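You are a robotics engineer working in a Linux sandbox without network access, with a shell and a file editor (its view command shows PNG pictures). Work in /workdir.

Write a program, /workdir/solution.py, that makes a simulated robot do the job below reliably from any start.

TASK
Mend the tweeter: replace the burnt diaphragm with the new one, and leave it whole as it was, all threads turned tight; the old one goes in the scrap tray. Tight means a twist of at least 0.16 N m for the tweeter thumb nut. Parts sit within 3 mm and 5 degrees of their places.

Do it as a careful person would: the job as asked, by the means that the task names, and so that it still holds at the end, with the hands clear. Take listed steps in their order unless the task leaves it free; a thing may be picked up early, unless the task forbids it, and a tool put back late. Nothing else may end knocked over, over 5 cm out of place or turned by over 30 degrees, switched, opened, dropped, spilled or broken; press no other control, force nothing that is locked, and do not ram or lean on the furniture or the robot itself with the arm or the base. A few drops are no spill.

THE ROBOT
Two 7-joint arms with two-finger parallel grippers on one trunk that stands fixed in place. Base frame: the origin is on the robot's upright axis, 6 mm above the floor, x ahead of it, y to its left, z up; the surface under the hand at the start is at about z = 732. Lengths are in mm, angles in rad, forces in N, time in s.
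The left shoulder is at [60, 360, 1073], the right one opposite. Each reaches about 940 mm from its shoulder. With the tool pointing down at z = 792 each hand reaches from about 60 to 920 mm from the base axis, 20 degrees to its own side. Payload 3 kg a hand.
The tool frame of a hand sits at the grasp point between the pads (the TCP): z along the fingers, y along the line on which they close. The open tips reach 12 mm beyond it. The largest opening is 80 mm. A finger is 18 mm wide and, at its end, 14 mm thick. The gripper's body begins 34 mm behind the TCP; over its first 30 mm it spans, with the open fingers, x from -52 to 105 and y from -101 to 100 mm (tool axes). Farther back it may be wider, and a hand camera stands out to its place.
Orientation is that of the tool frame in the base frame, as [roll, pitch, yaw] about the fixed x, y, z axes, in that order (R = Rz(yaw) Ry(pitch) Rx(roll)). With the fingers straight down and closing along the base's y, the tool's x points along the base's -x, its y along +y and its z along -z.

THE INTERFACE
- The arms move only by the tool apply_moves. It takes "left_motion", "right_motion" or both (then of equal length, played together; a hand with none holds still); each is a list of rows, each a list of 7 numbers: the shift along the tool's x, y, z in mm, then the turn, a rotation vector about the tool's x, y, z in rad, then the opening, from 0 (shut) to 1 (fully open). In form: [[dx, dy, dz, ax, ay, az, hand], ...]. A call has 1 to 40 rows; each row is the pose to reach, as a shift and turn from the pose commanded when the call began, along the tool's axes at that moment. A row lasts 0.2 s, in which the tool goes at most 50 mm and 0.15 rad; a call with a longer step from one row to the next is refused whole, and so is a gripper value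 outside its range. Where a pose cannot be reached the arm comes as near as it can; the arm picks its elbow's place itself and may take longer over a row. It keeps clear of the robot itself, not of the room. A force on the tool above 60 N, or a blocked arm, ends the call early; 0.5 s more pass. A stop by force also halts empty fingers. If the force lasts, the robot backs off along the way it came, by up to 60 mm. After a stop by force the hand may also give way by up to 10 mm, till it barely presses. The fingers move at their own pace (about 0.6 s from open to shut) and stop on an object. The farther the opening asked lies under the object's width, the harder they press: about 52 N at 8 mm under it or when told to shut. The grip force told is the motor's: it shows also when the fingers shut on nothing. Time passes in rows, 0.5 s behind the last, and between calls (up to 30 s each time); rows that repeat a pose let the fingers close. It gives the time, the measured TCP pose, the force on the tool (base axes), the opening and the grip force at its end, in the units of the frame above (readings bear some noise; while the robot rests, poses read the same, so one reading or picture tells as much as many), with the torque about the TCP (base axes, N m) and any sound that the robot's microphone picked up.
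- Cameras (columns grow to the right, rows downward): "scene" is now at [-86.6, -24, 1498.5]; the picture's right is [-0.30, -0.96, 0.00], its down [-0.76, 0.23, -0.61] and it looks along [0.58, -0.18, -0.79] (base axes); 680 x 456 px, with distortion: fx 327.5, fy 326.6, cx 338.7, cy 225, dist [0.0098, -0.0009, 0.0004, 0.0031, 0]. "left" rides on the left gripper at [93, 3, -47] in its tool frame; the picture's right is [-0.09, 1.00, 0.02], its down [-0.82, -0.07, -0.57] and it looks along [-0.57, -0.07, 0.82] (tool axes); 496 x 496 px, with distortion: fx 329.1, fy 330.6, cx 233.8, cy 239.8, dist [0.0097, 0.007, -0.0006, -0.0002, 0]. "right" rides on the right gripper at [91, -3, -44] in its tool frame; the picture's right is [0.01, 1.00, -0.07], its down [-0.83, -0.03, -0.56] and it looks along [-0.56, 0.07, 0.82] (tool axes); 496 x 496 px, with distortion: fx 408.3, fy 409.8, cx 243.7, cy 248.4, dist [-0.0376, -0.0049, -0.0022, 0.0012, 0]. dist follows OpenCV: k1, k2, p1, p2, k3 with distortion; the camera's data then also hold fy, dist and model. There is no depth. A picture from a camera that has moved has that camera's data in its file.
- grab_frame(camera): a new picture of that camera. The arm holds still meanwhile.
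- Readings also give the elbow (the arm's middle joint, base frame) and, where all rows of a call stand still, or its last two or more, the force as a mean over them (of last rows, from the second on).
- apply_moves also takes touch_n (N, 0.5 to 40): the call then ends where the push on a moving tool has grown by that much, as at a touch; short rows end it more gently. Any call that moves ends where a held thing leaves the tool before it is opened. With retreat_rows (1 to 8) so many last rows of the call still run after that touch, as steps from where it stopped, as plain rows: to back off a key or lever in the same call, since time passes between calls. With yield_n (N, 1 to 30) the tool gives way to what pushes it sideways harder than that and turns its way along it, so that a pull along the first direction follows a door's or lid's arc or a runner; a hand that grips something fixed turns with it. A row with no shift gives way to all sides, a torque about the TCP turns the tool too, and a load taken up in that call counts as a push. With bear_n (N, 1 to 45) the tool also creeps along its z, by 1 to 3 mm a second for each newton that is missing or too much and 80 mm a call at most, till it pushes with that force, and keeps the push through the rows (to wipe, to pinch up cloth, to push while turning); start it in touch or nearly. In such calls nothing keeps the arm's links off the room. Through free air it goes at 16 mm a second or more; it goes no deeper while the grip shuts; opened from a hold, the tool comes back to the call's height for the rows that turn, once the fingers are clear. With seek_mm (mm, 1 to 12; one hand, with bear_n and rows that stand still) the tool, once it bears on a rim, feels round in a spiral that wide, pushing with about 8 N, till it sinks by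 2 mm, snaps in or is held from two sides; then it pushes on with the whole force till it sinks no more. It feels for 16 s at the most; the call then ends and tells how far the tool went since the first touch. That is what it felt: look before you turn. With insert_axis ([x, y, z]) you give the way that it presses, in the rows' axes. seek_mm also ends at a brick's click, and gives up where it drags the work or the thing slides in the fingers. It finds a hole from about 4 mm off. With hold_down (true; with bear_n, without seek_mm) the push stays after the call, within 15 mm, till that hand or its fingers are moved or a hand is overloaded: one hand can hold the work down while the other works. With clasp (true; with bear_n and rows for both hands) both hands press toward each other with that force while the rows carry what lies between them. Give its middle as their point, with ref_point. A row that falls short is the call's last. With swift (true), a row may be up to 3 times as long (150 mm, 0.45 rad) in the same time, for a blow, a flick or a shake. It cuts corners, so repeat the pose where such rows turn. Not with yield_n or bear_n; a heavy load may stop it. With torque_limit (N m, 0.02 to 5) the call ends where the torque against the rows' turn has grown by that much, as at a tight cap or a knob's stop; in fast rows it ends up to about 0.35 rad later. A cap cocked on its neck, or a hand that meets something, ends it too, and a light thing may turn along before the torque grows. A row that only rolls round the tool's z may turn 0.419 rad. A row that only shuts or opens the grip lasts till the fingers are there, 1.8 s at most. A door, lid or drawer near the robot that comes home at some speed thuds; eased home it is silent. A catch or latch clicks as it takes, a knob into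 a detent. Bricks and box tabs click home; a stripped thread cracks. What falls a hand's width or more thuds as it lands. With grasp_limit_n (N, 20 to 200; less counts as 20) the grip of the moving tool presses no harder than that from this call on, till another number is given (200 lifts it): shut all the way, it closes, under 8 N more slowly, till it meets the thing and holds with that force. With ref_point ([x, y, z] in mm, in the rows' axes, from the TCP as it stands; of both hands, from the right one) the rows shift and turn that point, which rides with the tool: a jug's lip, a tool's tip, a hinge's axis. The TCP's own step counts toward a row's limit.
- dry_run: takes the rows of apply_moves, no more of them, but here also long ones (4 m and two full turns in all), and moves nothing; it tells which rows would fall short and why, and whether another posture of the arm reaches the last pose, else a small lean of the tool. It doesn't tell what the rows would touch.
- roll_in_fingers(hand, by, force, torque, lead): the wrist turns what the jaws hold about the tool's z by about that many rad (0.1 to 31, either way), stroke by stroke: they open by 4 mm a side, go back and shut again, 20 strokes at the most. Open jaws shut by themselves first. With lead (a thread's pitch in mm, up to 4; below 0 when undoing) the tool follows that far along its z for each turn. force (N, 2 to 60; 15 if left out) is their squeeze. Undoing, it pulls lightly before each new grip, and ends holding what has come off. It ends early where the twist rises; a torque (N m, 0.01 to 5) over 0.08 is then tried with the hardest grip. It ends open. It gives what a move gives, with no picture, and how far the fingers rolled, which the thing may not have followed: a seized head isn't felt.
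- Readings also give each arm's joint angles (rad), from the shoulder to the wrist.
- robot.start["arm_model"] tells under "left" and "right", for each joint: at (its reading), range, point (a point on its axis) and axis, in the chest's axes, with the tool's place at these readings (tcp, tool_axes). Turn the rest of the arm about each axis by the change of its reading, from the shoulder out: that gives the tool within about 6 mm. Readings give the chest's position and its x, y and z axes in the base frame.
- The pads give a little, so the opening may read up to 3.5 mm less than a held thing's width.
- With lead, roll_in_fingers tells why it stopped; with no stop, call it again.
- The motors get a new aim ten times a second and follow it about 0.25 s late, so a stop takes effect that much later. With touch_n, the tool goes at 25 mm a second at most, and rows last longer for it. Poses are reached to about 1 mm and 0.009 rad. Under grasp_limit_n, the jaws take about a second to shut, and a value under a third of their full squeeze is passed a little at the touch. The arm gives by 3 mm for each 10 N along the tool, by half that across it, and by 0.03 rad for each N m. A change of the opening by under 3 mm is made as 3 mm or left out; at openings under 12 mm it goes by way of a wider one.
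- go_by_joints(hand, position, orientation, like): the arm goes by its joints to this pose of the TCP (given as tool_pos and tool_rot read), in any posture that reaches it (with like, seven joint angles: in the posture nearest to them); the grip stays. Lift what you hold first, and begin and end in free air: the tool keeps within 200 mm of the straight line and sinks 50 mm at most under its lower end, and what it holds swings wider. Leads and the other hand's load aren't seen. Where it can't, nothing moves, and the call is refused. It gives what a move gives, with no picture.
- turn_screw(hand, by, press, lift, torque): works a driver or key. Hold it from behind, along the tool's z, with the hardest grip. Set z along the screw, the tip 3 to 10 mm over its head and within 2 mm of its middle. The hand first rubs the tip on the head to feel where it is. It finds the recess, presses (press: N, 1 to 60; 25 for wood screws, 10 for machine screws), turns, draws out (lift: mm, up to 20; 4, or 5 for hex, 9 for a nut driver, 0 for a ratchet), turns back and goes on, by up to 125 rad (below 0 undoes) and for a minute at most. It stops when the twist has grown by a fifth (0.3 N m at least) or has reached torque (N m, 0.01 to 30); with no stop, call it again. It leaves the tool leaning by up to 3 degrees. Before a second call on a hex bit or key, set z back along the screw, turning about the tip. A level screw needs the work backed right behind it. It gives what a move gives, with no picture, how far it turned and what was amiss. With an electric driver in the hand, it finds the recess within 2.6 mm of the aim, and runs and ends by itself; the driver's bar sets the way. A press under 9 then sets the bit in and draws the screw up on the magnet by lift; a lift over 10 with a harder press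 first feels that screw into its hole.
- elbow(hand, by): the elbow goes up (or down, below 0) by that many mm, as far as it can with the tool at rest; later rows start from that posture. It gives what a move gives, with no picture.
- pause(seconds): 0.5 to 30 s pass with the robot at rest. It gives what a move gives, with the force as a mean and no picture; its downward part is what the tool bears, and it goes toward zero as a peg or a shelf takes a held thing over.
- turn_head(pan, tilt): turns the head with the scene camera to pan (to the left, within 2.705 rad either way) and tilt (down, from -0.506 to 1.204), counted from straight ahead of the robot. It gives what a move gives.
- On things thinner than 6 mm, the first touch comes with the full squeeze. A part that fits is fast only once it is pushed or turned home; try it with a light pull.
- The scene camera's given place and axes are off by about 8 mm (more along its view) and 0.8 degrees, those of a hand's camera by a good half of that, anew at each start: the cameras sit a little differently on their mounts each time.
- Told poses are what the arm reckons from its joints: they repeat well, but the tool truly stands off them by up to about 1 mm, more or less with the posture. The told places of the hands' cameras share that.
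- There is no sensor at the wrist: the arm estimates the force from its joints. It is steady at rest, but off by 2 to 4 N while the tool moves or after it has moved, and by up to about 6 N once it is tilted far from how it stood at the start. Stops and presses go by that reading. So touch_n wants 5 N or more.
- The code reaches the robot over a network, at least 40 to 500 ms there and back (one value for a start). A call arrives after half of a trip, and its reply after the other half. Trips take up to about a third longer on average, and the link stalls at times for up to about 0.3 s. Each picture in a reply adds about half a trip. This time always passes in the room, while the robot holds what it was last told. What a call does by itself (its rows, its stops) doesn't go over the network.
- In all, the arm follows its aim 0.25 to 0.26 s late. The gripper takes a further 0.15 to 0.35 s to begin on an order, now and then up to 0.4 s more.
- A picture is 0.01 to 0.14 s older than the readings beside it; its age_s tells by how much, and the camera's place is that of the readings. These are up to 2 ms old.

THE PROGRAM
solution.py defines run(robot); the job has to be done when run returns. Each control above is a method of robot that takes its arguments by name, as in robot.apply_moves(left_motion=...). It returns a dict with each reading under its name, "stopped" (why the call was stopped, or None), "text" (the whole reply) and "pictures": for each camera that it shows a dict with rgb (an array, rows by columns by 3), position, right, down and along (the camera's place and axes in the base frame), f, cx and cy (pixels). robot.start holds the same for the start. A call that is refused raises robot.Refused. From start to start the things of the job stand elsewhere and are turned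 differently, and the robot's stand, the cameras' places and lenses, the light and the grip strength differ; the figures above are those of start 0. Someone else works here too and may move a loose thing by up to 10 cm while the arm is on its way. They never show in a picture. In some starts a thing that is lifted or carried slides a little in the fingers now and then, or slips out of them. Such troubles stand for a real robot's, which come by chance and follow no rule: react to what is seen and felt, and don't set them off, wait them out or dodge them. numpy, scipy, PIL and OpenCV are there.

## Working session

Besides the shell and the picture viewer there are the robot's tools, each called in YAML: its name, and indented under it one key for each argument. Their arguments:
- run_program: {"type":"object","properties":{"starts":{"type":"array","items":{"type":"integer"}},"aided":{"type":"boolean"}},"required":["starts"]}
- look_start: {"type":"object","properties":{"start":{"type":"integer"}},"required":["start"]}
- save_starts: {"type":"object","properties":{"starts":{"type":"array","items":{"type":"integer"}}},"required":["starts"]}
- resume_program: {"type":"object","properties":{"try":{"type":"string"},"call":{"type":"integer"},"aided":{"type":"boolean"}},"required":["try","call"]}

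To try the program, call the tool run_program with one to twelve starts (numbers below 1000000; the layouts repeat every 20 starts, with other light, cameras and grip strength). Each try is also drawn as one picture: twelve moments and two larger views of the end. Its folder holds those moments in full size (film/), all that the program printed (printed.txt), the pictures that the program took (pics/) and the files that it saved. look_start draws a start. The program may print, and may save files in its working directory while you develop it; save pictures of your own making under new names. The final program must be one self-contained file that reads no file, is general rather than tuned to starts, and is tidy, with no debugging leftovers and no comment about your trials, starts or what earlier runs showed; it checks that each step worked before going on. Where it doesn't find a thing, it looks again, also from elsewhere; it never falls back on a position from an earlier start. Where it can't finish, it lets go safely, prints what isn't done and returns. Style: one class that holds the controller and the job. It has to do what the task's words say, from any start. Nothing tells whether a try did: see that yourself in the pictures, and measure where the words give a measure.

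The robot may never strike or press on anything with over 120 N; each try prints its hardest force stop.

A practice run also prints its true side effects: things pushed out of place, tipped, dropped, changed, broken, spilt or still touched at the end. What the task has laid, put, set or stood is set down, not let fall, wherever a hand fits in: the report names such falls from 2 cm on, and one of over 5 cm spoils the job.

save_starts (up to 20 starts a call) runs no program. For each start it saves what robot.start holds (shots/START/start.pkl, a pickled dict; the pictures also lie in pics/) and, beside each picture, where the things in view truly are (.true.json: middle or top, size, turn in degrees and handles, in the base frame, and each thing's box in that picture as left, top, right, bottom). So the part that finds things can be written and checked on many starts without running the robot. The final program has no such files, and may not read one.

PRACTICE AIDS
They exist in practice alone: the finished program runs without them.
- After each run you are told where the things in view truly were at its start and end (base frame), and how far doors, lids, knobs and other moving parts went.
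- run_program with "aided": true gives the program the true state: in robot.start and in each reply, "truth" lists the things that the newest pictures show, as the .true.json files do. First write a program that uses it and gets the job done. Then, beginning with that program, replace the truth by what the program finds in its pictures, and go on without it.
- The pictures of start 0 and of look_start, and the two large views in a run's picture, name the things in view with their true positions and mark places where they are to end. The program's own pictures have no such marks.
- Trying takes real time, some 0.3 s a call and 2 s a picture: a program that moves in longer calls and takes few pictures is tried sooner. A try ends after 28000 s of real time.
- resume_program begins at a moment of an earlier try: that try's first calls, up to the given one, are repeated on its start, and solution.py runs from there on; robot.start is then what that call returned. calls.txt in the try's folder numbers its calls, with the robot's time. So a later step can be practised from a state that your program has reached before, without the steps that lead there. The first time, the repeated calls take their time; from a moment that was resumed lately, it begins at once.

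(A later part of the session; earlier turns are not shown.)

```bash
cd /workdir && sed -n 1,520p solution.py
```

```text
"""Mend a horn tweeter: undo its two thumb nuts, lift off the throat cover, swap the burnt
diaphragm for the new one, and put everything together again with the nuts tight.

The head camera finds the work mat.  The right hand does the work; its camera is calibrated on
the tweeter and then measures every part before it is taken, in the fingers, and once it is put.
Lengths are in mm and angles in rad; a pose is a 4 x 4 matrix.
"""
from contextlib import suppress
from itertools import product
from types import SimpleNamespace

import cv2
import numpy as np
from numpy.linalg import inv, norm
from scipy import ndimage
from scipy.optimize import least_squares
from scipy.spatial.transform import Rotation

# ---------------------------------------------------------------------------- the parts
# Their sizes are in hundredths of the magnet's width; the scale is measured.
PLATE = 32.4        # the magnet's top plate over the bench
STUD_OUT = 41.0     # a stud from the magnet's axis
STUD_TOP = 18.0     # a stud's tip over the plate
EAR = 5.1           # thickness of the cover's ears


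def drum(radius, low, high, edges, bore=0.0, x=0.0, painted=True):
    """An upright cylinder.  Its clear edges: t(op), b(ottom), s(ides), h(ole)."""
    return SimpleNamespace(radius=radius, low=low, high=high, edges=edges, bore=bore, x=x, painted=painted)


SHAPES = {
    "magnet": [drum(50.0, -PLATE, 0.0, "t", painted=False), drum(28.0, 0.0, 2.2, "tbh", 25.2, painted=False),
               *(drum(2.7, 0.0, STUD_TOP, "st", x=x, painted=False) for x in (STUD_OUT, -STUD_OUT))],
    "cover": [drum(35.6, 0.0, 4.8, "tb"), *(drum(8.6, 0.0, EAR, "tbh", 3.2, x) for x in (STUD_OUT, -STUD_OUT)),
              drum(31.2, 4.8, 19.7, "ts"), drum(16.2, 19.7, 41.8, "th", 11.3, painted=False)],
    "nut": [drum(6.4, 0.0, 17.5, "bsh", 2.85), drum(9.8, 17.5, 27.3, "tbsh", 2.85)],
    "diaphragm": [drum(24.7, 0.0, 10.6, "tbsh", 17.3)],
}

# A part is held by its topmost drum: the grasp point over that drum's top (mm), the squeeze (N),
# how far the fingers may lean from the upright and from the part's axis, and how far over its
# seat the part first meets the tweeter and may come to rest.
GRASPS = {"cover": SimpleNamespace(over=-7.0, force=45, tilt=0.85, lean=1.6, entry=STUD_TOP, rest=3.0),
          "nut": SimpleNamespace(over=1.0, force=40, tilt=0.42, lean=3.9, entry=STUD_TOP - EAR, rest=9.0),
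          "diaphragm": SimpleNamespace(over=6.0, force=25, tilt=0.42, lean=3.9, entry=2.2, rest=1.6)}
# The bulk of a thing: the height of its middle over its foot, and its radius.
BULKS = {kind: SimpleNamespace(middle=middle, radius=radius) for kind, middle, radius in (
    ("tweeter", 55, 32), ("magnet", 25, 50), ("cover", 16, 32), ("nut", 15, 11), ("diaphragm", 5.3, 25),
    ("tray", 10, 45))}
TRAY_FLOOR, TRAY_RIM, TRAY_HALF = 4.0, 22.0, 58.0       # the scrap tray, roughly, in mm
NUTS = {"first nut": STUD_OUT, "second nut": -STUD_OUT}


def kind_of(name):
    return name.split()[-1]

# ---------------------------------------------------------------------------- poses
def pose(x=0.0, y=0.0, z=0.0, yaw=0.0, pitch=0.0, roll=0.0):
    out = np.eye(4)
    out[:3, :3] = Rotation.from_euler("xyz", [roll, pitch, yaw]).as_matrix()
    out[:3, 3] = x, y, z
    return out


def carried(by, points):
    """The points of a frame, seen from outside of it."""
    return np.asarray(points, float) @ by[:3, :3].T + by[:3, 3]


def heading(of):
    return np.arctan2(of[1, 0], of[0, 0])


def tilt(of):
    return np.arccos(np.clip(of[2, 2], -1, 1))


def apart(one, other):
    """The level distance between two poses."""
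    return norm(one[:2, 3] - other[:2, 3])


def wrapped(angle, period=2 * np.pi):
    return (angle + period / 2) % period - period / 2


def lattice(xs, ys, zs):
    return np.stack(np.meshgrid(xs, ys, zs, indexing="ij"), axis=-1).reshape(-1, 3)


def spokes(count, first=0.0):
    angles = first + np.arange(count) * 2 * np.pi / count
    return np.stack([np.cos(angles), np.sin(angles), 0 * angles], axis=1)


# ---------------------------------------------------------------------------- pictures
def ramp(values, low, high):
    return np.clip((values - low) / (high - low), 0, 1)


def make_view(picture, zoom=1.0):
    """A picture with its camera, its maps of colour and its maps of edges."""
    u, _, vt = np.linalg.svd(np.array([picture["right"], picture["down"], picture["along"]], float).T)
    camera = pose(*picture["position"])
    camera[:3, :3] = u @ vt
    rgb = cv2.resize(np.asarray(picture["rgb"], np.float32), None, fx=zoom, fy=zoom, interpolation=cv2.INTER_AREA)
    logs = np.log(cv2.GaussianBlur(rgb, (0, 0), 0.8) + 6)
    red, blue = logs[..., 0] - logs[..., 1], logs[..., 2] - logs[..., 1]
    yellow = ramp(-blue, 0.35, 0.6) * ramp(red, -0.2, -0.08) * ramp(-red, -0.65, -0.45)
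    paints = {"cover": ramp(blue - red, 0.2, 0.4) * ramp(blue, 0.04, 0.14), "nut": yellow, "tray": yellow,
              "diaphragm": ramp(red, 0.25, 0.5) * ramp(blue + red, 0.0, 0.25)}
    tone = cv2.GaussianBlur(16 * np.sqrt(rgb + 4), (0, 0), 0.7)
    dy, dx = np.gradient(tone, axis=(0, 1))
    tensor = np.stack([dx * dx - dy * dy, 2 * dx * dy, dx * dx + dy * dy], axis=-1).sum(axis=2)
    return SimpleNamespace(
        camera=camera, logs=logs, paints=paints, tone=tone,
        grain=cv2.GaussianBlur(tensor[..., :2] / (tensor[..., 2:] + 25), (0, 0), 1.5),
        focal=zoom * np.array([picture["f"], picture.get("fy", picture["f"])]),
        centre=zoom * np.array([picture["cx"] + 0.5, picture["cy"] + 0.5]) - 0.5,
        dist=np.array(picture.get("dist", np.zeros(5)), float),
        clear=np.pad(np.ones((rgb.shape[0] - 6, rgb.shape[1] - 6), np.float32), 3))


def corrected(view, errors):
    """The view with the errors of its camera's pose (six numbers) and focal length (a share) put right."""
    return SimpleNamespace(**{**vars(view), "camera": view.camera @ pose(*errors[:6]),
                              "focal": view.focal * (1 + errors[6])})


def project(view, points):
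    local = (np.asarray(points, float) - view.camera[:3, 3]) @ view.camera[:3, :3]
    depth = np.maximum(local[..., 2], 1.0)
    x, y = local[..., 0] / depth, local[..., 1] / depth
    r2 = np.minimum(x * x + y * y, 2.5)
    k1, k2, p1, p2, k3 = view.dist
    radial = 1 + r2 * (k1 + r2 * (k2 + r2 * k3)) + 2 * np.clip(p1 * y + p2 * x, -0.1, 0.1)
    return np.stack([x * radial + p2 * r2, y * radial + p1 * r2], axis=-1) * view.focal + view.centre


def sample(image, pixels):
    """The image at these pixels, zero outside of it."""
    flat = np.clip(pixels.reshape(-1, 2), -9, 9999).astype(np.float32)
    table = np.pad(flat, ((0, 1024 - len(flat) % 1024), (0, 0))).reshape(-1, 1024, 2)
    values = cv2.remap(image, table, None, cv2.INTER_LINEAR)
    return values.reshape(-1, *image.shape[2:])[:len(flat)].reshape(*pixels.shape[:-1], *image.shape[2:])


def masked(view, blocks):
    """The view without the pixels that these convex bodies (lists of corners) cover."""
    clear = view.clear.copy()
    for corners in blocks:
        hull = cv2.convexHull(project(view, corners).astype(np.int32))
        cv2.fillConvexPoly(clear, hull, 0)
        cv2.polylines(clear, [hull], True, 0, 7)
    return SimpleNamespace(**{**vars(view), "clear": clear})


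def finger_bodies(hand, gap):
    return [carried(hand, [(x, side * (gap / 2 + y), z) for z, *ys in levels for y in ys for x in (-10, 10)])
            for side in (-1, 1) for levels in (((-10, 0, 15), (10, 0, 18)), ((10, 0, 18), (28, 4, 30)))]


def bodies(name, at, scale):
    """A thing as convex bodies."""
    if name == "tray":
        return [carried(at, lattice([-TRAY_HALF, TRAY_HALF], [-TRAY_HALF, TRAY_HALF], [0, TRAY_RIM]))]
    return [carried(at, np.vstack([spokes(16) * part.radius + [part.x, 0, z] for z in (part.low, part.high)]) * scale)
            for part in SHAPES[kind_of(name)]]


# ---------------------------------------------------------------------------- fitting shapes
# A scene is a list of (name of a shape, its pose); "others" is one whose shapes only stand in the way.
NO_SHIFT = np.zeros((1, 3))


def unhidden(points, eye, scene, scale):
    """Which of the points no drum of the scene hides from the eye."""
    seen = np.ones(len(points), bool)
    for name, at in scene:
        back = inv(at)
        start = carried(back, points) / scale
        way = carried(back, eye) / scale - start
        way /= norm(way, axis=1, keepdims=True)
        level = way[:, 0] ** 2 + way[:, 1] ** 2 + 1e-12
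        for part in SHAPES[kind_of(name)]:
            off = start[:, :2] - [part.x, 0]
            middle = -(off * way[:, :2]).sum(axis=1) / level
            half = np.sqrt(np.maximum(middle ** 2 - ((off ** 2).sum(axis=1) - part.radius ** 2) / level, 0))
            ends = (np.array([[part.low], [part.high]]) - start[:, 2]) / (way[:, 2] + 1e-12)
            enter = np.maximum(np.maximum(middle - half, ends.min(axis=0)), 0)
            seen &= np.minimum(middle + half, ends.max(axis=0)) - enter < 0.7
    return seen


def outline(view, scene, index, scale):
    """Points on the visible edges of one shape (in its own frame), and the edges' normals in the picture."""
    name, at = scene[index]
    eye = carried(inv(at), view.camera[:3, 3]) / scale
    points, tangents = [], []
    for part in SHAPES[kind_of(name)]:
        for mark, radius, z in (("t", part.radius, part.high), ("b", part.radius, part.low),
                                ("h", part.bore, part.high), ("h", part.bore, part.low)):
            if mark in part.edges:
                rays = spokes(int(10 + 2 * radius), -heading(at))
                points.append(rays * radius + [part.x, 0, z])
                tangents.append(np.cross([0, 0, 1], rays))
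        away = np.hypot(eye[0] - part.x, eye[1])
        if "s" in part.edges and away > 1.3 * part.radius:
            heights = np.arange(part.low + 1, part.high - 0.5, 1.3)[:, None] * [0, 0, 1]
            for side in (-1, 1):
                angle = np.arctan2(eye[1], eye[0] - part.x) + side * np.arccos(part.radius / away)
                points.append(heights + [part.x + part.radius * np.cos(angle), part.radius * np.sin(angle), 0])
                tangents.append(0 * heights + [0, 0, 1])
    points, tangents = np.vstack(points), np.vstack(tangents)
    world = carried(at, points * scale)
    along = project(view, carried(at, (points + 0.1 * tangents) * scale)) - project(view, world)
    normals = along[:, ::-1] * [1, -1] / (norm(along, axis=1, keepdims=True) + 1e-9)
    seen = unhidden(world, view.camera[:3, 3], scene, scale)
    return points[seen], normals[seen]


def nearest_edges(view, pixels, normals, reach):
    """For each pixel the distance along its normal to the likeliest edge, and how sure that edge is."""
    steps = np.arange(-reach - 1, reach + 1.01, 0.5)
    line = pixels[:, None] + steps[:, None] * normals[:, None]
    aside = (normals[:, ::-1] * [1, -1])[:, None]
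    tones = sum(sample(view.tone, line + shift * aside) for shift in (-1, 0, 1)) / 3
    slope = norm(tones[:, 2:] - tones[:, :-2], axis=2)
    before, here, after = slope[:, :-2], slope[:, 1:-1], slope[:, 2:]
    merit = np.sqrt(here) * (here >= before) * (here > after) * np.exp(-0.7 * (steps[2:-2] / reach) ** 2)
    best = np.arange(len(pixels)), merit.argmax(axis=1)
    a, b, c = before[best], here[best], after[best]
    distance = steps[2:-2][best[1]] + 0.25 * np.clip((c - a) / np.maximum(2 * b - a - c, 1e-6), -1, 1)
    return distance, ramp(b, 2.5, 9.0) * (merit[best] > 0)


def fit(views, build, spread, others=()):
    """Adjust the numbers of build(numbers) -> (scene, scale), from zero on, till its edges lie on the views'.

    spread tells how large each number may be.  Gives the numbers and, for each shape, the share
    of its edges that was found.
    """
    numbers = np.zeros(len(spread))
    steps = np.diag(spread)[np.flatnonzero(spread)]

    def misses(values):
        scene, scale = build(values)
        return np.concatenate([((project(view, carried(scene[index][1], points * scale)) - goals) * normals).sum(axis=1)
                               for view, index, points, normals, goals in lines])

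    for reach in (7, 4, 3, 2):
        scene, scale = build(numbers)
        lines, marks = [], []
        for view, index in product(views, range(len(scene))):
            points, normals = outline(view, [*scene, *others], index, scale)
            pixels = project(view, carried(scene[index][1], points * scale))
            distance, sure = nearest_edges(view, pixels, normals, reach)
            lines.append((view, index, points, normals, pixels + distance[:, None] * normals))
            marks.append([sure, sample(view.clear, pixels) > 0.99, np.full(len(points), index)])
        sure, shown, owner = np.hstack(marks)
        miss = misses(numbers)
        slopes = np.array([(misses(numbers + 1e-3 * step) - miss) / 1e-3 for step in steps])
        for _ in range(4):
            weighted = slopes * sure * shown / (1 + (miss / (0.3 * reach)) ** 2) / 2
            numbers -= steps.T @ np.linalg.solve(weighted @ slopes.T + np.eye(len(steps)),
                                                 weighted @ miss + steps @ numbers / (steps ** 2).sum(axis=1))
            miss = misses(numbers)
    owned = shown * (owner == np.arange(len(scene))[:, None])
    return numbers, owned @ ((sure > 0.05) & (np.abs(miss) < 1.4)) / np.maximum(owned.sum(axis=1), 20 * len(views))


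def skin(view, scene, index, scale):
    """The visible painted points of one shape, in the base frame."""
    name, at = scene[index]
    rings = [np.empty((0, 3))]
    for part in SHAPES[kind_of(name)]:
        if part.painted:
            rays = spokes(int(8 + part.radius), -heading(at))
            rings += [rays * (part.radius - 2.5) + [part.x, 0, z] for z in (part.low, part.high)]
            rings.append(rays * part.radius + [part.x, 0, (part.low + part.high) / 2])
    world = carried(at, np.vstack(rings) * scale)
    return world[unhidden(world, view.camera[:3, 3], scene, scale)]


def painted_share(view, scene, index, scale, shifts=NO_SHIFT):
    """The share of one shape that shows its own colour, for each shift of it."""
    pixels = project(view, skin(view, scene, index, scale) + shifts[:, None])
    if not pixels.size:
        return np.zeros(len(shifts))
    paint, clear = sample(view.paints[kind_of(scene[index][0])], pixels), sample(view.clear, pixels)
    return (paint * clear).sum(axis=1) / np.maximum(clear.sum(axis=1), 0.4 * clear.shape[1])


def likeness(view, scene, scale, shifts=NO_SHIFT, others=()):
    """How well edges and colours agree with the view, for each shift of the scene."""
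    edges, colours = [], []
    for index, (_, at) in enumerate(scene):
        points, normals = outline(view, [*scene, *others], index, scale)
        pixels = project(view, carried(at, points * scale) + shifts[:, None])
        doubled = np.stack([normals[:, 0] ** 2 - normals[:, 1] ** 2, 2 * normals.prod(axis=1)], axis=1)
        edges.append((sample(view.grain, pixels) * doubled).sum(axis=2) * sample(view.clear, pixels))
        colours.append(painted_share(view, [*scene, *others], index, scale, shifts))
    edges = np.hstack(edges)
    return edges.sum(axis=1) / max(edges.shape[1], 50) + 0.4 * np.mean(colours, axis=0)


def placed(parts, at):
    return [(name, at @ within) for name, within in parts.items()]


def search(view, parts, guess, scale, reach, swing=0.0):
    """The likeliest pose of a group of shapes within reach and swing of the guess, and its likeness."""
    steps = np.arange(-reach, reach + 0.1, 1.5)
    grid = lattice(steps, steps, [0.0]) @ guess[:3, :3].T
    shifted = pose(*grid[likeness(view, placed(parts, guess), scale, grid).argmax()]) @ guess
    turns = np.linspace(-swing, swing, 2 * int(swing / 0.04) + 1)
    merits = [likeness(view, placed(parts, shifted @ pose(yaw=turn)), scale)[0] - 0.003 * abs(turn) for turn in turns]
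    return shifted @ pose(yaw=turns[np.argmax(merits)]), max(merits)


def locate(views, name, middles, scale, others):
    """The pose of a part that lies in any way with its middle near one of these points, or None."""
    foot = pose(z=-BULKS[kind_of(name)].middle * scale)

    def merit(at, shifts=NO_SHIFT):
        return sum(likeness(view, [(name, at @ foot)], scale, shifts, others) for view in views)

    def refined(at):
        if name == "cover":
            at = max((at @ pose(yaw=spin) for spin in np.arange(0, np.pi, 0.08)), key=merit)
        numbers, shares = fit(views, lambda n: ([(name, at @ pose(*n) @ foot)], scale),
                              [3, 3, 3, 0.1 * (name == "cover"), 0.15, 0.15], others)
        return merit(at @ pose(*numbers))[0], shares[0], at @ pose(*numbers)

    trials, centre = [], middles.mean(axis=0)
    for roll in np.linspace(0, np.pi, 13):
        for yaw in np.linspace(0, 2 * np.pi, int(22 * np.sin(roll)) + 1, endpoint=False):
            merits = merit(pose(*centre, yaw, 0, roll), middles - centre)
            trials.append((merits.max(), 0, pose(*middles[merits.argmax()], yaw, 0, roll)))
    for kept in (12, 8, 3, 1):
        trials = [refined(at) for _, _, at in sorted(trials, key=lambda trial: -trial[0])[:kept]]
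    _, share, at = trials[0]
    paint = np.median([painted_share(view, [(name, at @ foot), *others], 0, scale) for view in views])
    return at @ foot if share > 0.6 and paint > 0.3 else None


def shiny_side(views, at, scale):
    """Of a diaphragm's face that the views show best: whether it is the top of this pose, and whether it is bright."""
    middle = at @ pose(z=BULKS["diaphragm"].middle * scale)
    eyes = [carried(inv(middle), view.camera[:3, 3]) for view in views]
    view, eye = max(zip(views, eyes), key=lambda pair: abs(pair[1][2]) / norm(pair[1]))
    face = middle @ pose(z=np.sign(eye[2]) * BULKS["diaphragm"].middle * scale)
    dome, rim = (np.median(sample(view.logs, project(view, carried(face, spokes(24) * radius * scale))), axis=0)
                 for radius in (7, 21))
    return eye[2] > 0, dome[1] > rim[0] - 0.6


def whole_tweeter(view, guess, swing):
    """The whole tweeter's pose and scale as they seem in an uncalibrated view, or None."""
    def parts(scale, rises=(0, 0)):
        nuts = {nut: pose(x * scale, 0, EAR * scale + rise) for (nut, x), rise in zip(NUTS.items(), rises)}
        return {"magnet": pose(), "cover": pose(), **nuts}

    def refined(at, scale):
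        at, _ = search(view, parts(scale), at, scale, 1.5, swing)
        numbers, shares = fit([view], lambda n: (placed(parts(scale + n[4], n[5:]), at @ pose(*n[:4])), scale + n[4]),
                              [3, 3, 0, 0.1, 0.05, 1, 1])
        return shares.mean(), at @ pose(*numbers[:4]), scale + numbers[4]

    scales = np.geomspace(0.84, 1.58, 25)
    places, merits = zip(*(search(view, {"magnet": pose(), "cover": pose()}, guess, scale, 27) for scale in scales))
    peaks = np.flatnonzero(merits == ndimage.maximum_filter1d(merits, 5))
    share, at, scale = max((refined(places[peak], scales[peak]) for peak in peaks), key=lambda trial: trial[0])
    return (at, scale) if share > 0.6 else None


# ---------------------------------------------------------------------------- the bench from above
CELL = 4.0
CELLS = np.stack(np.meshgrid(np.arange(200, 1000, CELL), np.arange(-680, 320, CELL), indexing="ij"), axis=-1)


def from_above(view, image, z):
    """An image of the view as a map over CELLS, taking all that it shows to lie at height z."""
    return sample(image, project(view, np.dstack([CELLS, np.full(CELLS.shape[:2], z)])))


def mean_under(chart, stencil):
    """For each cell the mean of a map under a stencil that is centred there."""
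    return cv2.filter2D(np.float32(chart), -1, np.float32(stencil / stencil.sum()), borderType=cv2.BORDER_CONSTANT)


def ring_mean(chart, inner, outer):
    """For each cell the mean over the cells from inner to outer mm away."""
    steps = np.arange(-int(outer / CELL), int(outer / CELL) + 1) * CELL
    away = np.hypot(*np.meshgrid(steps, steps))
    return mean_under(chart, (away >= inner) & (away <= outer))


def away_from(place):
    return norm(CELLS - place[:2], axis=-1)


def square_out(at):
    """For each cell half the side of the square round this pose on which it lies."""
    return np.abs((CELLS - at[:2, 3]) @ at[:2, :2]).max(axis=-1)


def best_cell(merit):
    return CELLS.reshape(-1, 2)[merit.argmax()]


def headroom(points, heights, span):
    """How far, up to 8 mm, the lowest of each row of points is over a map of heights, within a span of cells."""
    cells = np.moveaxis((points[..., :2] - CELLS[0, 0]) / CELL, -1, 0)
    below = ndimage.map_coordinates(ndimage.maximum_filter(heights, span), cells, order=0, mode="nearest")
    return np.where(below > 8, points[..., 2] - below, 8).min(axis=-1, initial=8)


def largest_patch(cells):
    patches, _ = ndimage.label(ndimage.binary_opening(cells, iterations=2))
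    return patches == 1 + np.bincount(patches.ravel(), minlength=2)[1:].argmax()


def bare_mat(views, bench):
    """The cells in which any of the views shows the work mat: the largest patch of the commonest green."""
    shown = np.array([from_above(view, view.clear, bench) > 0.99 for view in views])
    logs = np.array([cv2.GaussianBlur(from_above(view, view.logs, bench), (0, 0), 0.8) for view in views])
    hues = logs[..., ::2] - logs[..., 1:2]
    green = np.clip(np.minimum(-hues[..., 0], 0.1 - hues[..., 1]), 0, 0.3) * np.exp(logs[..., 1]) * shown
    middle = away_from(best_cell(ring_mean(green.max(axis=0), 0, 200))) < 200
    alike = norm(hues - np.median(hues[shown & middle], axis=0), axis=-1) < 0.08
    bright = logs[..., 1] > np.median(logs[shown & middle][:, 1]) - 0.8
    return largest_patch((alike & bright & shown).any(axis=0))


def blobs(chart, radius, mat):
    """Patches of a map that are about so large and stand alone, as (merit, place); mat round them counts."""
    merit = ring_mean(chart, 0, radius) - ring_mean(chart, radius + 15, radius + 35)
    merit *= 0.2 + ring_mean(mat, radius + 20, radius + 50)
    found = []
    while merit.max() > 0.05 and len(found) < 3:
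        found.append((merit.max(), best_cell(merit)))
        merit *= away_from(found[-1][1]) > 2 * radius
    return found


def lumps(views, name, around, scale, others, mat):
    """The middles of the lumps of space, near a point of the bench, that have a part's colour from several sides."""
    near, levels = away_from(around) < 130, np.arange(2, 110, CELL)
    points = np.array([(*cell, around[2] + z) for cell in CELLS[near] for z in levels])
    votes = np.zeros(len(points))
    for view in views:
        pixels = project(view, points)
        painted = sample(cv2.GaussianBlur(view.paints[kind_of(name)], (0, 0), 2), pixels) > 0.25
        seen = (sample(view.clear, pixels) > 0.99) & unhidden(points, view.camera[:3, 3], others, scale)
        votes += seen * np.where(painted, 1, -1)
    solid, chart, radius = np.maximum(votes - 1, 0), np.zeros(near.shape), BULKS[kind_of(name)].radius * scale
    chart[near] = solid.reshape(-1, len(levels)).sum(axis=1)
    return [np.average(points, axis=0, weights=solid * (norm(points[:, :2] - place, axis=1) < radius + 12))
            for _, place in blobs(chart, radius, mat)]


def tray_in(view, bench):
    """The pose of the square yellow tray if the view shows enough of it, else None.

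    Glare pales its floor, so any warm colour counts within the hull of a yellow patch.
    """
    patches = np.uint8(view.paints["tray"] > 0.2)
    for border in cv2.findContours(patches, cv2.RETR_EXTERNAL, cv2.CHAIN_APPROX_SIMPLE)[0]:
        cv2.fillConvexPoly(patches, cv2.convexHull(border), 1)
    warm = view.logs[..., 0] - view.logs[..., 2] > 0.2
    yellow = np.where(ndimage.binary_fill_holes(patches & warm), view.clear, -0.5 * view.clear)
    votes = np.minimum(from_above(view, yellow, bench + TRAY_FLOOR), from_above(view, yellow, bench + TRAY_RIM))
    trials = []
    for yaw in np.arange(0, np.pi / 2, 0.07):
        out = square_out(pose(*CELLS[30, 30], 0, yaw))[:61, :61] - TRAY_HALF
        merit = mean_under(votes, ramp(-out, -3, 9)) - 2 * mean_under(votes > 0.5, (out > 8) & (out < 24))
        trials.append((merit.max(), pose(*best_cell(merit), bench, yaw)))
    merit, at = max(trials, key=lambda trial: trial[0])
    return at if merit > 0.3 else None


# ---------------------------------------------------------------------------- the hand
# The "hand" frame is the tool frame turned upright: z up when the fingers point down, y along the
# line on which they close, x away from the camera.
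DOWN = np.diag([-1.0, 1.0, -1.0, 1.0])
SHOULDER = np.array([60.0, -360.0])
PALM = np.vstack([lattice(np.linspace(-45, 52, 13), np.linspace(-101, 101, 25), [34]),
                  lattice(np.linspace(-110, -45, 9), np.linspace(-25, 25, 7), [28]),
                  lattice([52], np.linspace(-101, 101, 13), np.linspace(50, 110, 5)),
                  lattice([75], np.linspace(-60, 60, 5), np.linspace(130, 280, 6))])


def fingertips(opening):
    return lattice(np.linspace(-9, 9, 5), np.linspace(-1, 1, 21) * (opening / 2 + 16), [-12])


def lowest(hand, points):
    return carried(hand, points)[:, 2].min()


def azimuth(at):
    x, y = at[:2, 3] - SHOULDER
    return np.arctan2(y, x)


def easy_yaw(at, yaw=None, period=2 * np.pi):
    """The yaw in the middle of the wrist's range at a place, or the nearest to it that is whole periods from yaw."""
    middle = azimuth(at) + 0.7
    return middle if yaw is None else middle + wrapped(yaw - middle, period)


def wrist_strain(hand):
    """About how far the last joint is from the middle of its range; leaning sideways turns it too."""
    lean_left = hand[:2, 2] @ [-np.sin(azimuth(hand)), np.cos(azimuth(hand))]
    return abs(wrapped(heading(hand) - easy_yaw(hand)) - 1.6 * lean_left)


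def in_reach(hand):
```

```bash
cd /workdir && sed -n 520,960p solution.py
```

```text
def in_reach(hand):
    x, y, z = carried(inv(hand @ pose(z=210)), [*SHOULDER, 1073])
    return np.hypot(np.hypot(x, y) - 88, z) < 708 and wrist_strain(hand) < 2.6


def line(start, goal, step):
    """The hand's poses after start on the straight way to goal, at most so many mm and a row's turn apart."""
    ends = []
    for at in (start, goal):
        roll, pitch, yaw = Rotation.from_matrix(at[:3, :3]).as_euler("xyz")
        ends.append(np.array([*at[:3, 3], easy_yaw(at, yaw), pitch, roll]))
    way = ends[1] - ends[0]
    count = int(max(norm(way[:3]) / step, np.abs(way[3:]).sum() / 0.14)) + 1
    return [pose(*numbers) for numbers in np.linspace(*ends, count + 1)[1:]]


# ---------------------------------------------------------------------------- the controller and the job
TRAVEL = 125.0      # height of the empty hand over the plate, for moving about and looking
CARRY = 70.0        # height of a carried part's foot over the plate
SKIM = 38.0         # and over the bench, on its way into the tray
STROKE = 1.6        # how far the fingers can turn a nut and stay clear of the cover's neck
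UNDO, DO_UP = 1, -1
TIGHT = 0.16        # N m
TOUCH = 8           # N
STIFFNESS = 2.0     # N for each mm that the arm is sent down on something


class Setback(Exception):
    """A step did not go as it should and has to be taken up again."""


class TweeterRepair:
    """Moves the right hand, keeps track of where the parts are, and does the job step by step."""

    def __init__(self, robot):
        self.robot = robot
        self.opening = 80.0                     # asked of the fingers
        self.press = 0.5                        # push on a firmly gripped nut, as a share of the squeeze
        self.lens = np.zeros(7)                 # errors of the hand camera
        self.scale, self.bench = 1.1, 735.0     # first guesses, till they are measured
        self.mat = None                         # the cells of the work mat
        self.magnet = self.home = None          # pose of the magnet's plate: now, and as it was found
        self.seen = None                        # the latest measurement of the tweeter
        self.fitted = {}                        # parts on the magnet, with their poses on it
        self.loose = {}                         # other things, with their poses
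        self.lost = {}                          # parts that fell or were moved, with their last places
        self.misses = []                        # grasps that did not work
        self.held = None                        # the part in the fingers
        self.note(robot.start)

    # ------------------------------------------------------------------------ moving
    def note(self, reply):
        """Take over the readings of a reply, and notice when the held part is gone."""
        self.hand = pose(*reply["right_tool_pos"], *reply["right_tool_rot"][::-1]) @ DOWN
        self.gap, self.joints = reply["right_finger_gap"], reply["right_joint angles"]
        self.push, self.twist = reply["right_contact_force"][2], reply["right_moment"][2]
        self.squeeze = reply["right_gripper_force"]
        if self.held and (self.gap < self.held.gap - 5 or "left the tool" in (reply["stopped"] or "")):
            name, self.held = self.held.name, None
            self.lost[name] = self.hand[:2, 3]
            raise Setback(f"the {name} slipped from the fingers")

    def play(self, poses, openings=None, **options):
        """One call through poses that count from the hand's present one.  Tells whether a touch ended it."""
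        openings = openings or [self.opening] * len(poses)
        tools = [DOWN @ at @ DOWN for at in poses]
        rows = [[*at[:3, 3], *Rotation.from_matrix(at[:3, :3]).as_rotvec(), min(opening / 80, 1)]
                for at, opening in zip(tools, openings)]
        reply = self.robot.apply_moves(right_motion=np.array(rows).tolist(), **options)
        self.opening = openings[-1]
        self.note(reply)
        if reply["stopped"] and not {"touch_n", "seek_mm"} & set(options):
            raise Setback(f"the arm was {reply['stopped']}")
        return bool(reply["stopped"])

    def move(self, goal, step=30.0, via=(), **options):
        """Take the hand to a pose in straight lines, by so many mm a row.  Tells whether a touch stopped it."""
        path = [self.hand]
        for at in (*via, goal):
            path += line(path[-1], at, step)
        rows = 5 if step > 10 else 40
        for first in range(0, len(path) - 1, rows):
            start, *rest = path[first:first + rows + 1]
            if step > 10:
                self.tuck_elbow(start, rest[-1])
            if self.play([inv(start) @ at for at in rest], **options):
                return True
        return False

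    def tuck_elbow(self, at, toward):
        """Left to itself the elbow wanders outward, where a wall may be: in free air, bring it back in."""
        first, second, _, fourth, _, sixth, seventh = self.joints
        stretch = norm(toward[:2, 3] - SHOULDER) - 0.55 * (toward[2, 3] - 900)
        wanted = max(azimuth(toward), 0) * ramp(stretch, 400, 550)
        in_free_air = at[2, 3] > max(self.aloft(at)[2, 3] - 8, self.bench + 90) and tilt(at) < 0.3
        if in_free_air and not max(wanted - 0.3, -0.22) < first < wanted + 0.3:
            with suppress(self.robot.Refused):
                self.note(self.robot.go_by_joints(
                    hand="right", position=at[:3, 3].tolist(),
                    orientation=Rotation.from_matrix((at @ DOWN)[:3, :3]).as_euler("xyz").tolist(),
                    like=[float(angle) for angle in (wanted, second, azimuth(at) - wanted, fourth, 0, sixth, seventh)]))

    def grip(self, opening, **options):
        self.play([pose()] * 2, [opening] * 2, **options)

    def aloft(self, at):
        """The upright pose at the height for moving about, over this one.

        The old diaphragm is kept just clear of what stands there, so that it cannot fall far into the tray.
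        """
        if not self.held:
            return pose(*at[:2, 3], self.bench + PLATE * self.scale + TRAVEL, heading(at))
        name = self.held.name
        down = pose(*at[:2, 3], self.bench + self.grasp_height(name), heading(at))
        if name != "old diaphragm":
            return pose(z=PLATE * self.scale + CARRY) @ down
        points = carried(down, np.vstack([PALM, fingertips(self.gap), *bodies(name, self.held.pose, self.scale)]))
        return pose(z=max(SKIM, 12 - headroom(points - [0, 0, self.bench], self.heights(name), 13))) @ down

    def rise(self, more=0.0):
        climb = self.aloft(self.hand)[2, 3] + more - self.hand[2, 3]
        if climb > 5:
            self.move(pose(z=climb) @ self.hand, 20)

    def travel(self, over):
        """Take the hand over a pose, nowhere lower than the height for moving about."""
        self.rise()
        *via, goal = line(self.hand, self.aloft(over), 29)
        self.move(goal, via=[pose(z=max(self.aloft(at)[2, 3] - at[2, 3], 0)) @ at for at in via])

    def sink(self, goal, short):
        """Take on the goal's lean up in the air, then go down till so many mm over it."""
        over = self.aloft(goal)[2, 3] - goal[2, 3]
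        self.move(pose(z=over) @ goal)
        self.move(pose(z=min(short, over)) @ goal, 20)

    def feel_down(self, goal, beyond):
        """Lower the hand slowly till something is touched; gives how far over the goal it then is."""
        self.move(pose(z=-beyond) @ goal, 0.7, touch_n=TOUCH)
        return self.hand[2, 3] - goal[2, 3]

    def let_go(self):
        self.held = None
        if self.opening == 0:
            self.grip(self.gap + 9)

    # ------------------------------------------------------------------------ room on the bench
    def things(self, without=None):
        return [(name, at) for name, at in [*placed(self.fitted, self.magnet), *self.loose.items()] if name != without]

    def heights(self, without):
        """A map of how high things stand over the bench.  Behind and beside the mat a slope is assumed."""
        columns = self.mat.any(axis=0)
        behind_front = np.maximum.accumulate(self.mat | ~columns, axis=0)
        heights = 1.7 * CELL * ndimage.distance_transform_edt(~self.mat) * behind_front
        open_side = ~np.maximum.accumulate(columns[::-1])[::-1]
        heights[:, open_side] = np.minimum(heights[:, open_side] / 3, 60)
        for name, at in self.things(without):
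            if name == "tray":
                out = square_out(at) - TRAY_HALF
                heights = np.where(out < 0, np.where(out < -12, TRAY_FLOOR, TRAY_RIM), heights)
                continue
            for corners in bodies(name, at, self.scale):
                middle = corners.mean(axis=0)
                covered = away_from(middle) < norm((corners - middle)[:, :2], axis=1).max() + 1
                heights = np.maximum(heights, covered * (corners[:, 2].max() - self.bench))
        return heights

    def roomiest(self, hands, costs, opening, name):
        """Of these poses of the hand at a part, the one that keeps best clear of other things, at a low cost."""
        hull, heights = np.vstack([PALM, fingertips(opening)]), self.heights(name)
        points = np.array([carried(hand, hull) for hand in hands]) - [0, 0, self.bench]
        merits = sum(weight * headroom(points, heights, span) for span, weight in ((1, 1.0), (5, 0.15), (9, 0.05)))
        return hands[np.argmax(merits - costs)]

    def parking_merits(self, name):
        """A map of how good a place is for a part: with bare mat all round, and handy."""
        room = CELL * ndimage.distance_transform_edt(self.mat & (self.heights(name) == 0))
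        from_front = CELL * np.cumsum(self.mat, axis=0)
        handy = (-0.15 * np.abs(away_from(self.magnet[:3, 3]) - 190) + 0.1 * np.minimum(from_front, 200)
                 - 0.5 * np.maximum(np.abs(away_from(SHOULDER) - 525) - 175, 0)
                 - 0.5 * np.maximum(SHOULDER[1] + 90 - CELLS[..., 1], 0))
        if name == "cover":
            return np.minimum(room, 100) + handy - 500 * (room < 65)
        if "cover" in self.fitted:
            room = np.minimum(room, away_from(best_cell(np.minimum(room, 100) + handy)) - 55)
        return np.minimum(room, 70) + handy - 500 * (room < 45)

    def parking_pose(self):
        """The hand's pose that puts the held part on a free place, as upright as the bench lets the hand lean."""
        name, leans = self.held.name, []
        for pitch in np.arange(-0.7, 1.21, 0.02):
            hand = pose(pitch=pitch)
            corners = np.vstack(bodies(name, hand @ self.held.pose, self.scale))
            foot = corners[:, 2].min()
            drop = max(foot + 2 - lowest(hand, np.vstack([PALM, fingertips(0)])), 0)
            if drop < 7:
                leans.append((tilt(hand @ self.held.pose) + 0.01 * drop,
                              pose(-corners[:, 0].mean(), 0, self.bench + drop - foot) @ hand))
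        hand = min(leans, key=lambda lean: lean[0])[1]
        leaning = (1.2, 0.8, 0.4) if hand[0, 2] > 0 else (-1.1, -0.8)
        turns = (0, -0.8, 0.8, 1.6) if tilt(self.held.pose) < 0.4 else leaning
        merits, places = self.parking_merits(name)[::4, ::4].ravel(), CELLS[::4, ::4].reshape(-1, 2)
        choices = list(product(np.argsort(-merits)[:150], enumerate(turns)))
        return self.roomiest(
            [pose(*places[index], 0, easy_yaw(pose(*places[index])) + turn) @ hand for index, (_, turn) in choices],
            [0.2 * rank - 0.1 * merits[index] for index, (rank, _) in choices], self.width(name) + 14, name)

    # ------------------------------------------------------------------------ seeing
    def snap(self, zoom=1.0):
        """A view of the hand camera as it is told, without the fingers."""
        view = make_view(self.robot.grab_frame(camera="right")["pictures"]["right"], zoom)
        view.clear = masked(corrected(view, self.lens), finger_bodies(self.hand, self.gap)).clear
        return view

    def look(self, zoom=1.0):
        """A calibrated view past the fingers and past what they hold, which is measured on the way."""
        view = corrected(self.snap(zoom), self.lens)
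        if not self.held:
            return view
        self.see_held(view)
        return masked(view, bodies(self.held.name, self.hand @ self.held.pose, 1.03 * self.scale))

    def sweep(self, sideways):
        """Take the hand across the mat, high up, looking ahead or sideways; yields at each place from which to look."""
        cells = CELLS[self.mat]
        x, y = min(np.percentile(cells[:, 0], 55 if sideways else 30), 660), cells[:, 1].mean()
        self.rise(40)
        for aside in (-130, 0, 150):
            self.move(pose(x, max(y + aside, SHOULDER[1] + 60), self.bench + 340, 1.5 * sideways, 0.25), 40)
            yield

    def seat(self, name, rise=0.0):
        """Where a part belongs on the magnet."""
        return pose(NUTS[name] * self.scale, 0, EAR * self.scale + rise) if name in NUTS else pose(z=rise)

    def rise_of(self, name):
        return self.fitted[name][2, 3] - self.seat(name)[2, 3]

    def calibrate(self, place):
        """Look at the tweeter from several sides, to learn its pose and scale, the bench and the camera's errors."""
        at, views, seen = pose(*place, self.bench + PLATE * self.scale), [], []
        for yaw, *stand in ((0, -70, 0, 230, 0, 0), (-0.3, -58, 0, 120, 0, -0.4), (0, 25, 45, 135, 0, 0),
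                            (0.4, 13, -30, 135, 0, 0.25), (2.6, 0, 30, 125, 0, 0), (1.3, -45, -20, 100, 0, 0)):
            self.move(pose(*at[:3, 3], yaw) @ pose(*stand))
            views.append(self.snap())
            seen.append(whole_tweeter(views[-1], at, 0.2 if seen else np.pi / 2))
            if not seen[-1]:
                return False
            at = seen[-1][0]
        marks = np.vstack([spokes(4) * 50, [[0, 0, 42]]])
        prior = np.array([*at[:3, 3], heading(at), seen[0][1], *np.zeros(7)])
        spread = np.array([20, 20, 20, 0.2, 0.2, 4, 4, 4, 0.008, 0.008, 0.008, 0.01])

        def misses(values):
            points = carried(pose(*values[:4]), marks * values[4])
            pixels = np.array([project(corrected(view, values[5:]), points) for view in views])
            return np.concatenate([(pixels - goals).ravel(), (values - prior) / spread])

        numbers = prior
        for _ in range(2):
            better = [corrected(view, numbers[5:]) for view in views]
            if numbers is not prior:
                seen = [whole_tweeter(view, pose(*numbers[:4]), 0) for view in better]
            if not all(seen):
                return False
            goals = [project(view, carried(at, marks * scale)) for view, (at, scale) in zip(better, seen)]
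            numbers = least_squares(misses, numbers, x_scale=spread).x
        if misses(numbers).std() > 1.5:
            return False
        self.magnet = self.home = pose(*numbers[:4])
        self.scale, self.lens, self.bench = numbers[4], numbers[5:], numbers[2] - PLATE * numbers[4]
        self.fitted = {name: self.seat(name) for name in ("magnet", "old diaphragm", "cover", *NUTS)}
        return True

    def see_tweeter(self, view, guess, least=0.4, nut=None):
        """Measure the magnet and the parts on it.  A gripped nut is its pivot, and that nut's height is searched for.

        Gives the magnet's pose, the parts' poses on it and the shares of their edges that show;
        or None where less than the least share does.
        """
        parts, pivot = dict(self.fitted), self.seat(nut) if nut else pose()
        about = dict(placed(parts, inv(pivot)))
        if nut:
            at, _ = search(view, about, guess @ pivot, self.scale, 0, 1.0)
            at, _ = search(view, about, at, self.scale, 4.5, 0.1)
            rises = np.arange(max(self.rise_of(nut) - 4, -1), self.rise_of(nut) + 4, 0.4)
            merits = likeness(view, [(nut, at)], self.scale, lattice([0], [0], rises), self.in_the_way(nut))
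            parts[nut] = self.seat(nut, rises[merits.argmax()])
        else:
            at, _ = search(view, about, guess, self.scale, 30)
            swing = np.pi / 2 if self.held and self.held.name == "cover" else 0.3 + apart(at, self.magnet) / 10
            at, _ = search(view, about, at, self.scale, 1.5, min(swing, np.pi))
        slack = {"magnet": [0, 0, 0], "cover": [0.3, 0.3, 0], "diaphragm": [1, 1, 0], "nut": [0.1, 0.1, 1]}
        spread = np.concatenate([[1, 1, 1, 0.03, 0.005, 0.005] if nut else [2, 2, 0, 0.03, 0, 0],
                                 *(slack[kind_of(name)] for name in parts)])

        def adjusted(numbers):
            return ({name: parts[name] @ pose(*shift) for name, shift in zip(parts, numbers[6:].reshape(-1, 3))},
                    at @ pose(*numbers[:6]) @ inv(pivot))

        numbers, shares = fit([view], lambda n: (placed(*adjusted(n)), self.scale), spread)
        shares = dict(zip(parts, shares))
        if shares["magnet"] + shares.get("cover", shares["magnet"]) < 2 * least:
            return None
        parts, at = adjusted(numbers)
        return SimpleNamespace(pose=pose(*at[:2, 3], guess[2, 3], heading(at)), parts=parts, shares=shares)

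    def in_the_way(self, name):
        return [(other, at) for other, at in self.things(name) if other != "tray"]

    def see_loose(self, view, name, guess):
        """The pose of a loose thing that lies as the guess does and near it, or None."""
        if name == "tray":
            return tray_in(view, self.bench)
        level, others = pose(*guess[:3, 3]), self.in_the_way(name)
        parts = {name: inv(level) @ guess}
        level, _ = search(view, parts, level, self.scale, 27, np.pi / 2 if name == "cover" else 0)
        numbers, shares = fit([view], lambda n: (placed(parts, level @ pose(*n)), self.scale),
                              [2, 2, 0, 0.05 * (name == "cover")], others)
        scene = placed(parts, level @ pose(*numbers))
        if shares[0] < (0.72 if name in NUTS else 0.6) or painted_share(view, scene + others, 0, self.scale)[0] < 0.25:
            return None
        return scene[0][1]

    def see_held(self, view):
        """Follow the held part where it has slid down between the pads or, less likely, has shifted and swung."""
        def refined(at, spread, doubt):
            numbers, shares = fit([view], lambda n: (placed(parts, at @ pose(*n)), held.scale),
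                                  [*spread, 0.03 * (held.name == "cover"), 0])
            return shares[0] - doubt, inv(self.hand) @ at @ pose(*numbers) @ parts[held.name]

        held, pads = self.held, self.hand @ pose(roll=np.pi / 2)
        parts, drops = {held.name: pose(roll=-np.pi / 2) @ held.pose}, lattice([0], [0], np.arange(-15, 4, 0.5))
        sunk = pose(*drops[likeness(view, placed(parts, pads), held.scale, drops).argmax()]) @ pads
        for reach, swing in ((12, 0.5), (4.5, 0.12)):
            pads, _ = search(view, parts, pads, held.scale, reach, swing)
        share, now = max(refined(sunk, [0.7, 2, 0.5, 0.03], 0), refined(pads, [2, 2, 0.5, 0.05], 0.1),
                         key=lambda trial: trial[0])
        change = inv(held.pose) @ now
        if share > 0.55 and (norm(change[:3, 3]) > 0.8 or tilt(change) > 0.03 or abs(heading(change)) > 0.015):
            held.pose = now

    def without_lookalikes(self, view, name):
        """The view without the other things that have this one's colour."""
        kinds = (kind_of(name), "tray") if name in NUTS else (kind_of(name),)
        return masked(view, [1.1 * corners - 0.1 * corners.mean(axis=0) for other, at in self.things(name)
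                             if kind_of(other) in kinds for corners in bodies(other, at, self.scale)])

    def likely_places(self, views, name):
        """Where the views show a thing's colour (the magnet's edges), as (view, place), the likeliest first."""
        bulk, found = BULKS[kind_of(name)], []
        for view in views:
            edges = ramp(norm(view.grain, axis=-1), 0.05, 0.3)
            paint = {**view.paints, "tweeter": view.paints["cover"], "magnet": edges}[kind_of(name)]
            chart = from_above(view, paint * view.clear, self.bench + bulk.middle * self.scale)
            found += [(merit, view, place) for merit, place in blobs(chart, bulk.radius * self.scale, self.mat)]
        return [(view, place) for _, view, place in sorted(found, key=lambda entry: -entry[0])]

    def spot(self, name, view, guess):
        """Note where a loose thing or the magnet is, if the view shows it near the guess."""
        if name == "magnet":
            seen = self.see_tweeter(view, guess, 0.55)
            if seen:
                if apart(seen.pose, self.magnet) > 20:      # not the hand's doing, so that is its place now
                    self.home = seen.pose
                self.magnet, self.seen = seen.pose, seen
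                self.fitted.update({nut: self.seat(nut, seen.parts[nut][2, 3] - EAR * self.scale)
                                    for nut in NUTS if seen.shares.get(nut, 0) > 0.5})
            return bool(seen)
        at = self.see_loose(view, name, guess)
        twins = [there for other, there in self.things(name) if kind_of(other) == kind_of(name)]
        if at is None or any(apart(at, there) < 12 for there in twins):
            return False
        self.loose[name] = at
        return True

    def spot_anywhere(self, name, views):
        level = pose(z=self.magnet[2, 3], yaw=heading(self.magnet)) if name == "magnet" else pose(z=self.bench)
        return any(self.spot(name, view, pose(*place) @ level) for view, place in self.likely_places(views, name))

    def inspect(self, name, place):
        """Look round a place from three sides for a part that may lie in any way, and note its pose."""
        inland = CELL * ndimage.distance_transform_edt(self.mat) > 45
        over, views = pose(*best_cell(1000 * inland - away_from(place))), []
        self.rise()
        self.opening = 80.0
        for turn in (-1.2, 0.0, 1.2):
            self.move(self.aloft(over @ pose(yaw=easy_yaw(over) + turn)) @ pose(x=-15, z=45))
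            views.append(self.look())
        others, steps = self.in_the_way(name), np.arange(-9, 10, 3.0)
        plain = [self.without_lookalikes(view, name) for view in views]
        regions = [middle + lattice(steps, steps, steps - 4)
                   for middle in lumps(plain, name, [*place, self.bench], self.scale, others, self.mat)]
        if name in NUTS and "tray" in self.loose and apart(self.loose["tray"], pose(*place)) < 60:
            steps = np.arange(-45, 46, 3.0)     # there a nut does not show by its colour
            regions.append(carried(self.loose["tray"], lattice(steps, steps, TRAY_FLOOR + np.array([9, 13, 17]))))
        trials = (locate(views, name, region, self.scale, others) for region in regions)
        at = next((at for at in trials if at is not None), None)
        if at is None:
            return False
        if kind_of(name) == "diaphragm":
            top, bright = shiny_side(views, at, self.scale)
            if bright and name == "old diaphragm":
                return False
            if top != bright if name == "new diaphragm" else at[2, 2] < 0:
                at = at @ pose(z=2 * BULKS["diaphragm"].middle * self.scale, pitch=np.pi)
        if name in NUTS and "cover" in self.fitted and tilt(at) < 0.2 and apart(at, self.magnet @ self.seat(name)) < 4:
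            self.fitted[name] = self.seat(name, (inv(self.magnet @ self.seat(name)) @ at)[2, 3])
            raise Setback(f"the {name} is on its stud")
        self.loose[name] = pose(z=max(self.bench - np.vstack(bodies(name, at, self.scale))[:, 2].min(), 0)) @ at
        return True

    def lose(self, name):
        if name in self.loose:
            self.lost[name] = self.loose.pop(name)[:2, 3]

    def hunt(self, name):
        """Search for a thing: where it was lost, if that is known, and then all over the mat, from two sides."""
        self.loose.pop(name, None)
        if name in self.lost and self.inspect(name, self.lost.pop(name)):
            return
        for sideways in (False, True):
            views = [self.without_lookalikes(self.look(), name) for _ in self.sweep(sideways)]
            if name in ("magnet", "tray"):
                if self.spot_anywhere(name, views):
                    return
                continue
            places = []
            for _, place in self.likely_places(views, name):
                if len(places) < 3 and all(norm(place - other) > 50 for other in places):
                    places.append(place)
            if name in NUTS and "tray" in self.loose:
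                places.insert(1, self.loose["tray"][:2, 3])
            if any(self.inspect(name, place) for place in places):
                return
        raise Setback(f"the {name} is nowhere to be seen")

    def hover(self, name, aim):
        """Bring the hand over the pose aim(), which follows from where a thing is, and measure that thing afresh.
```

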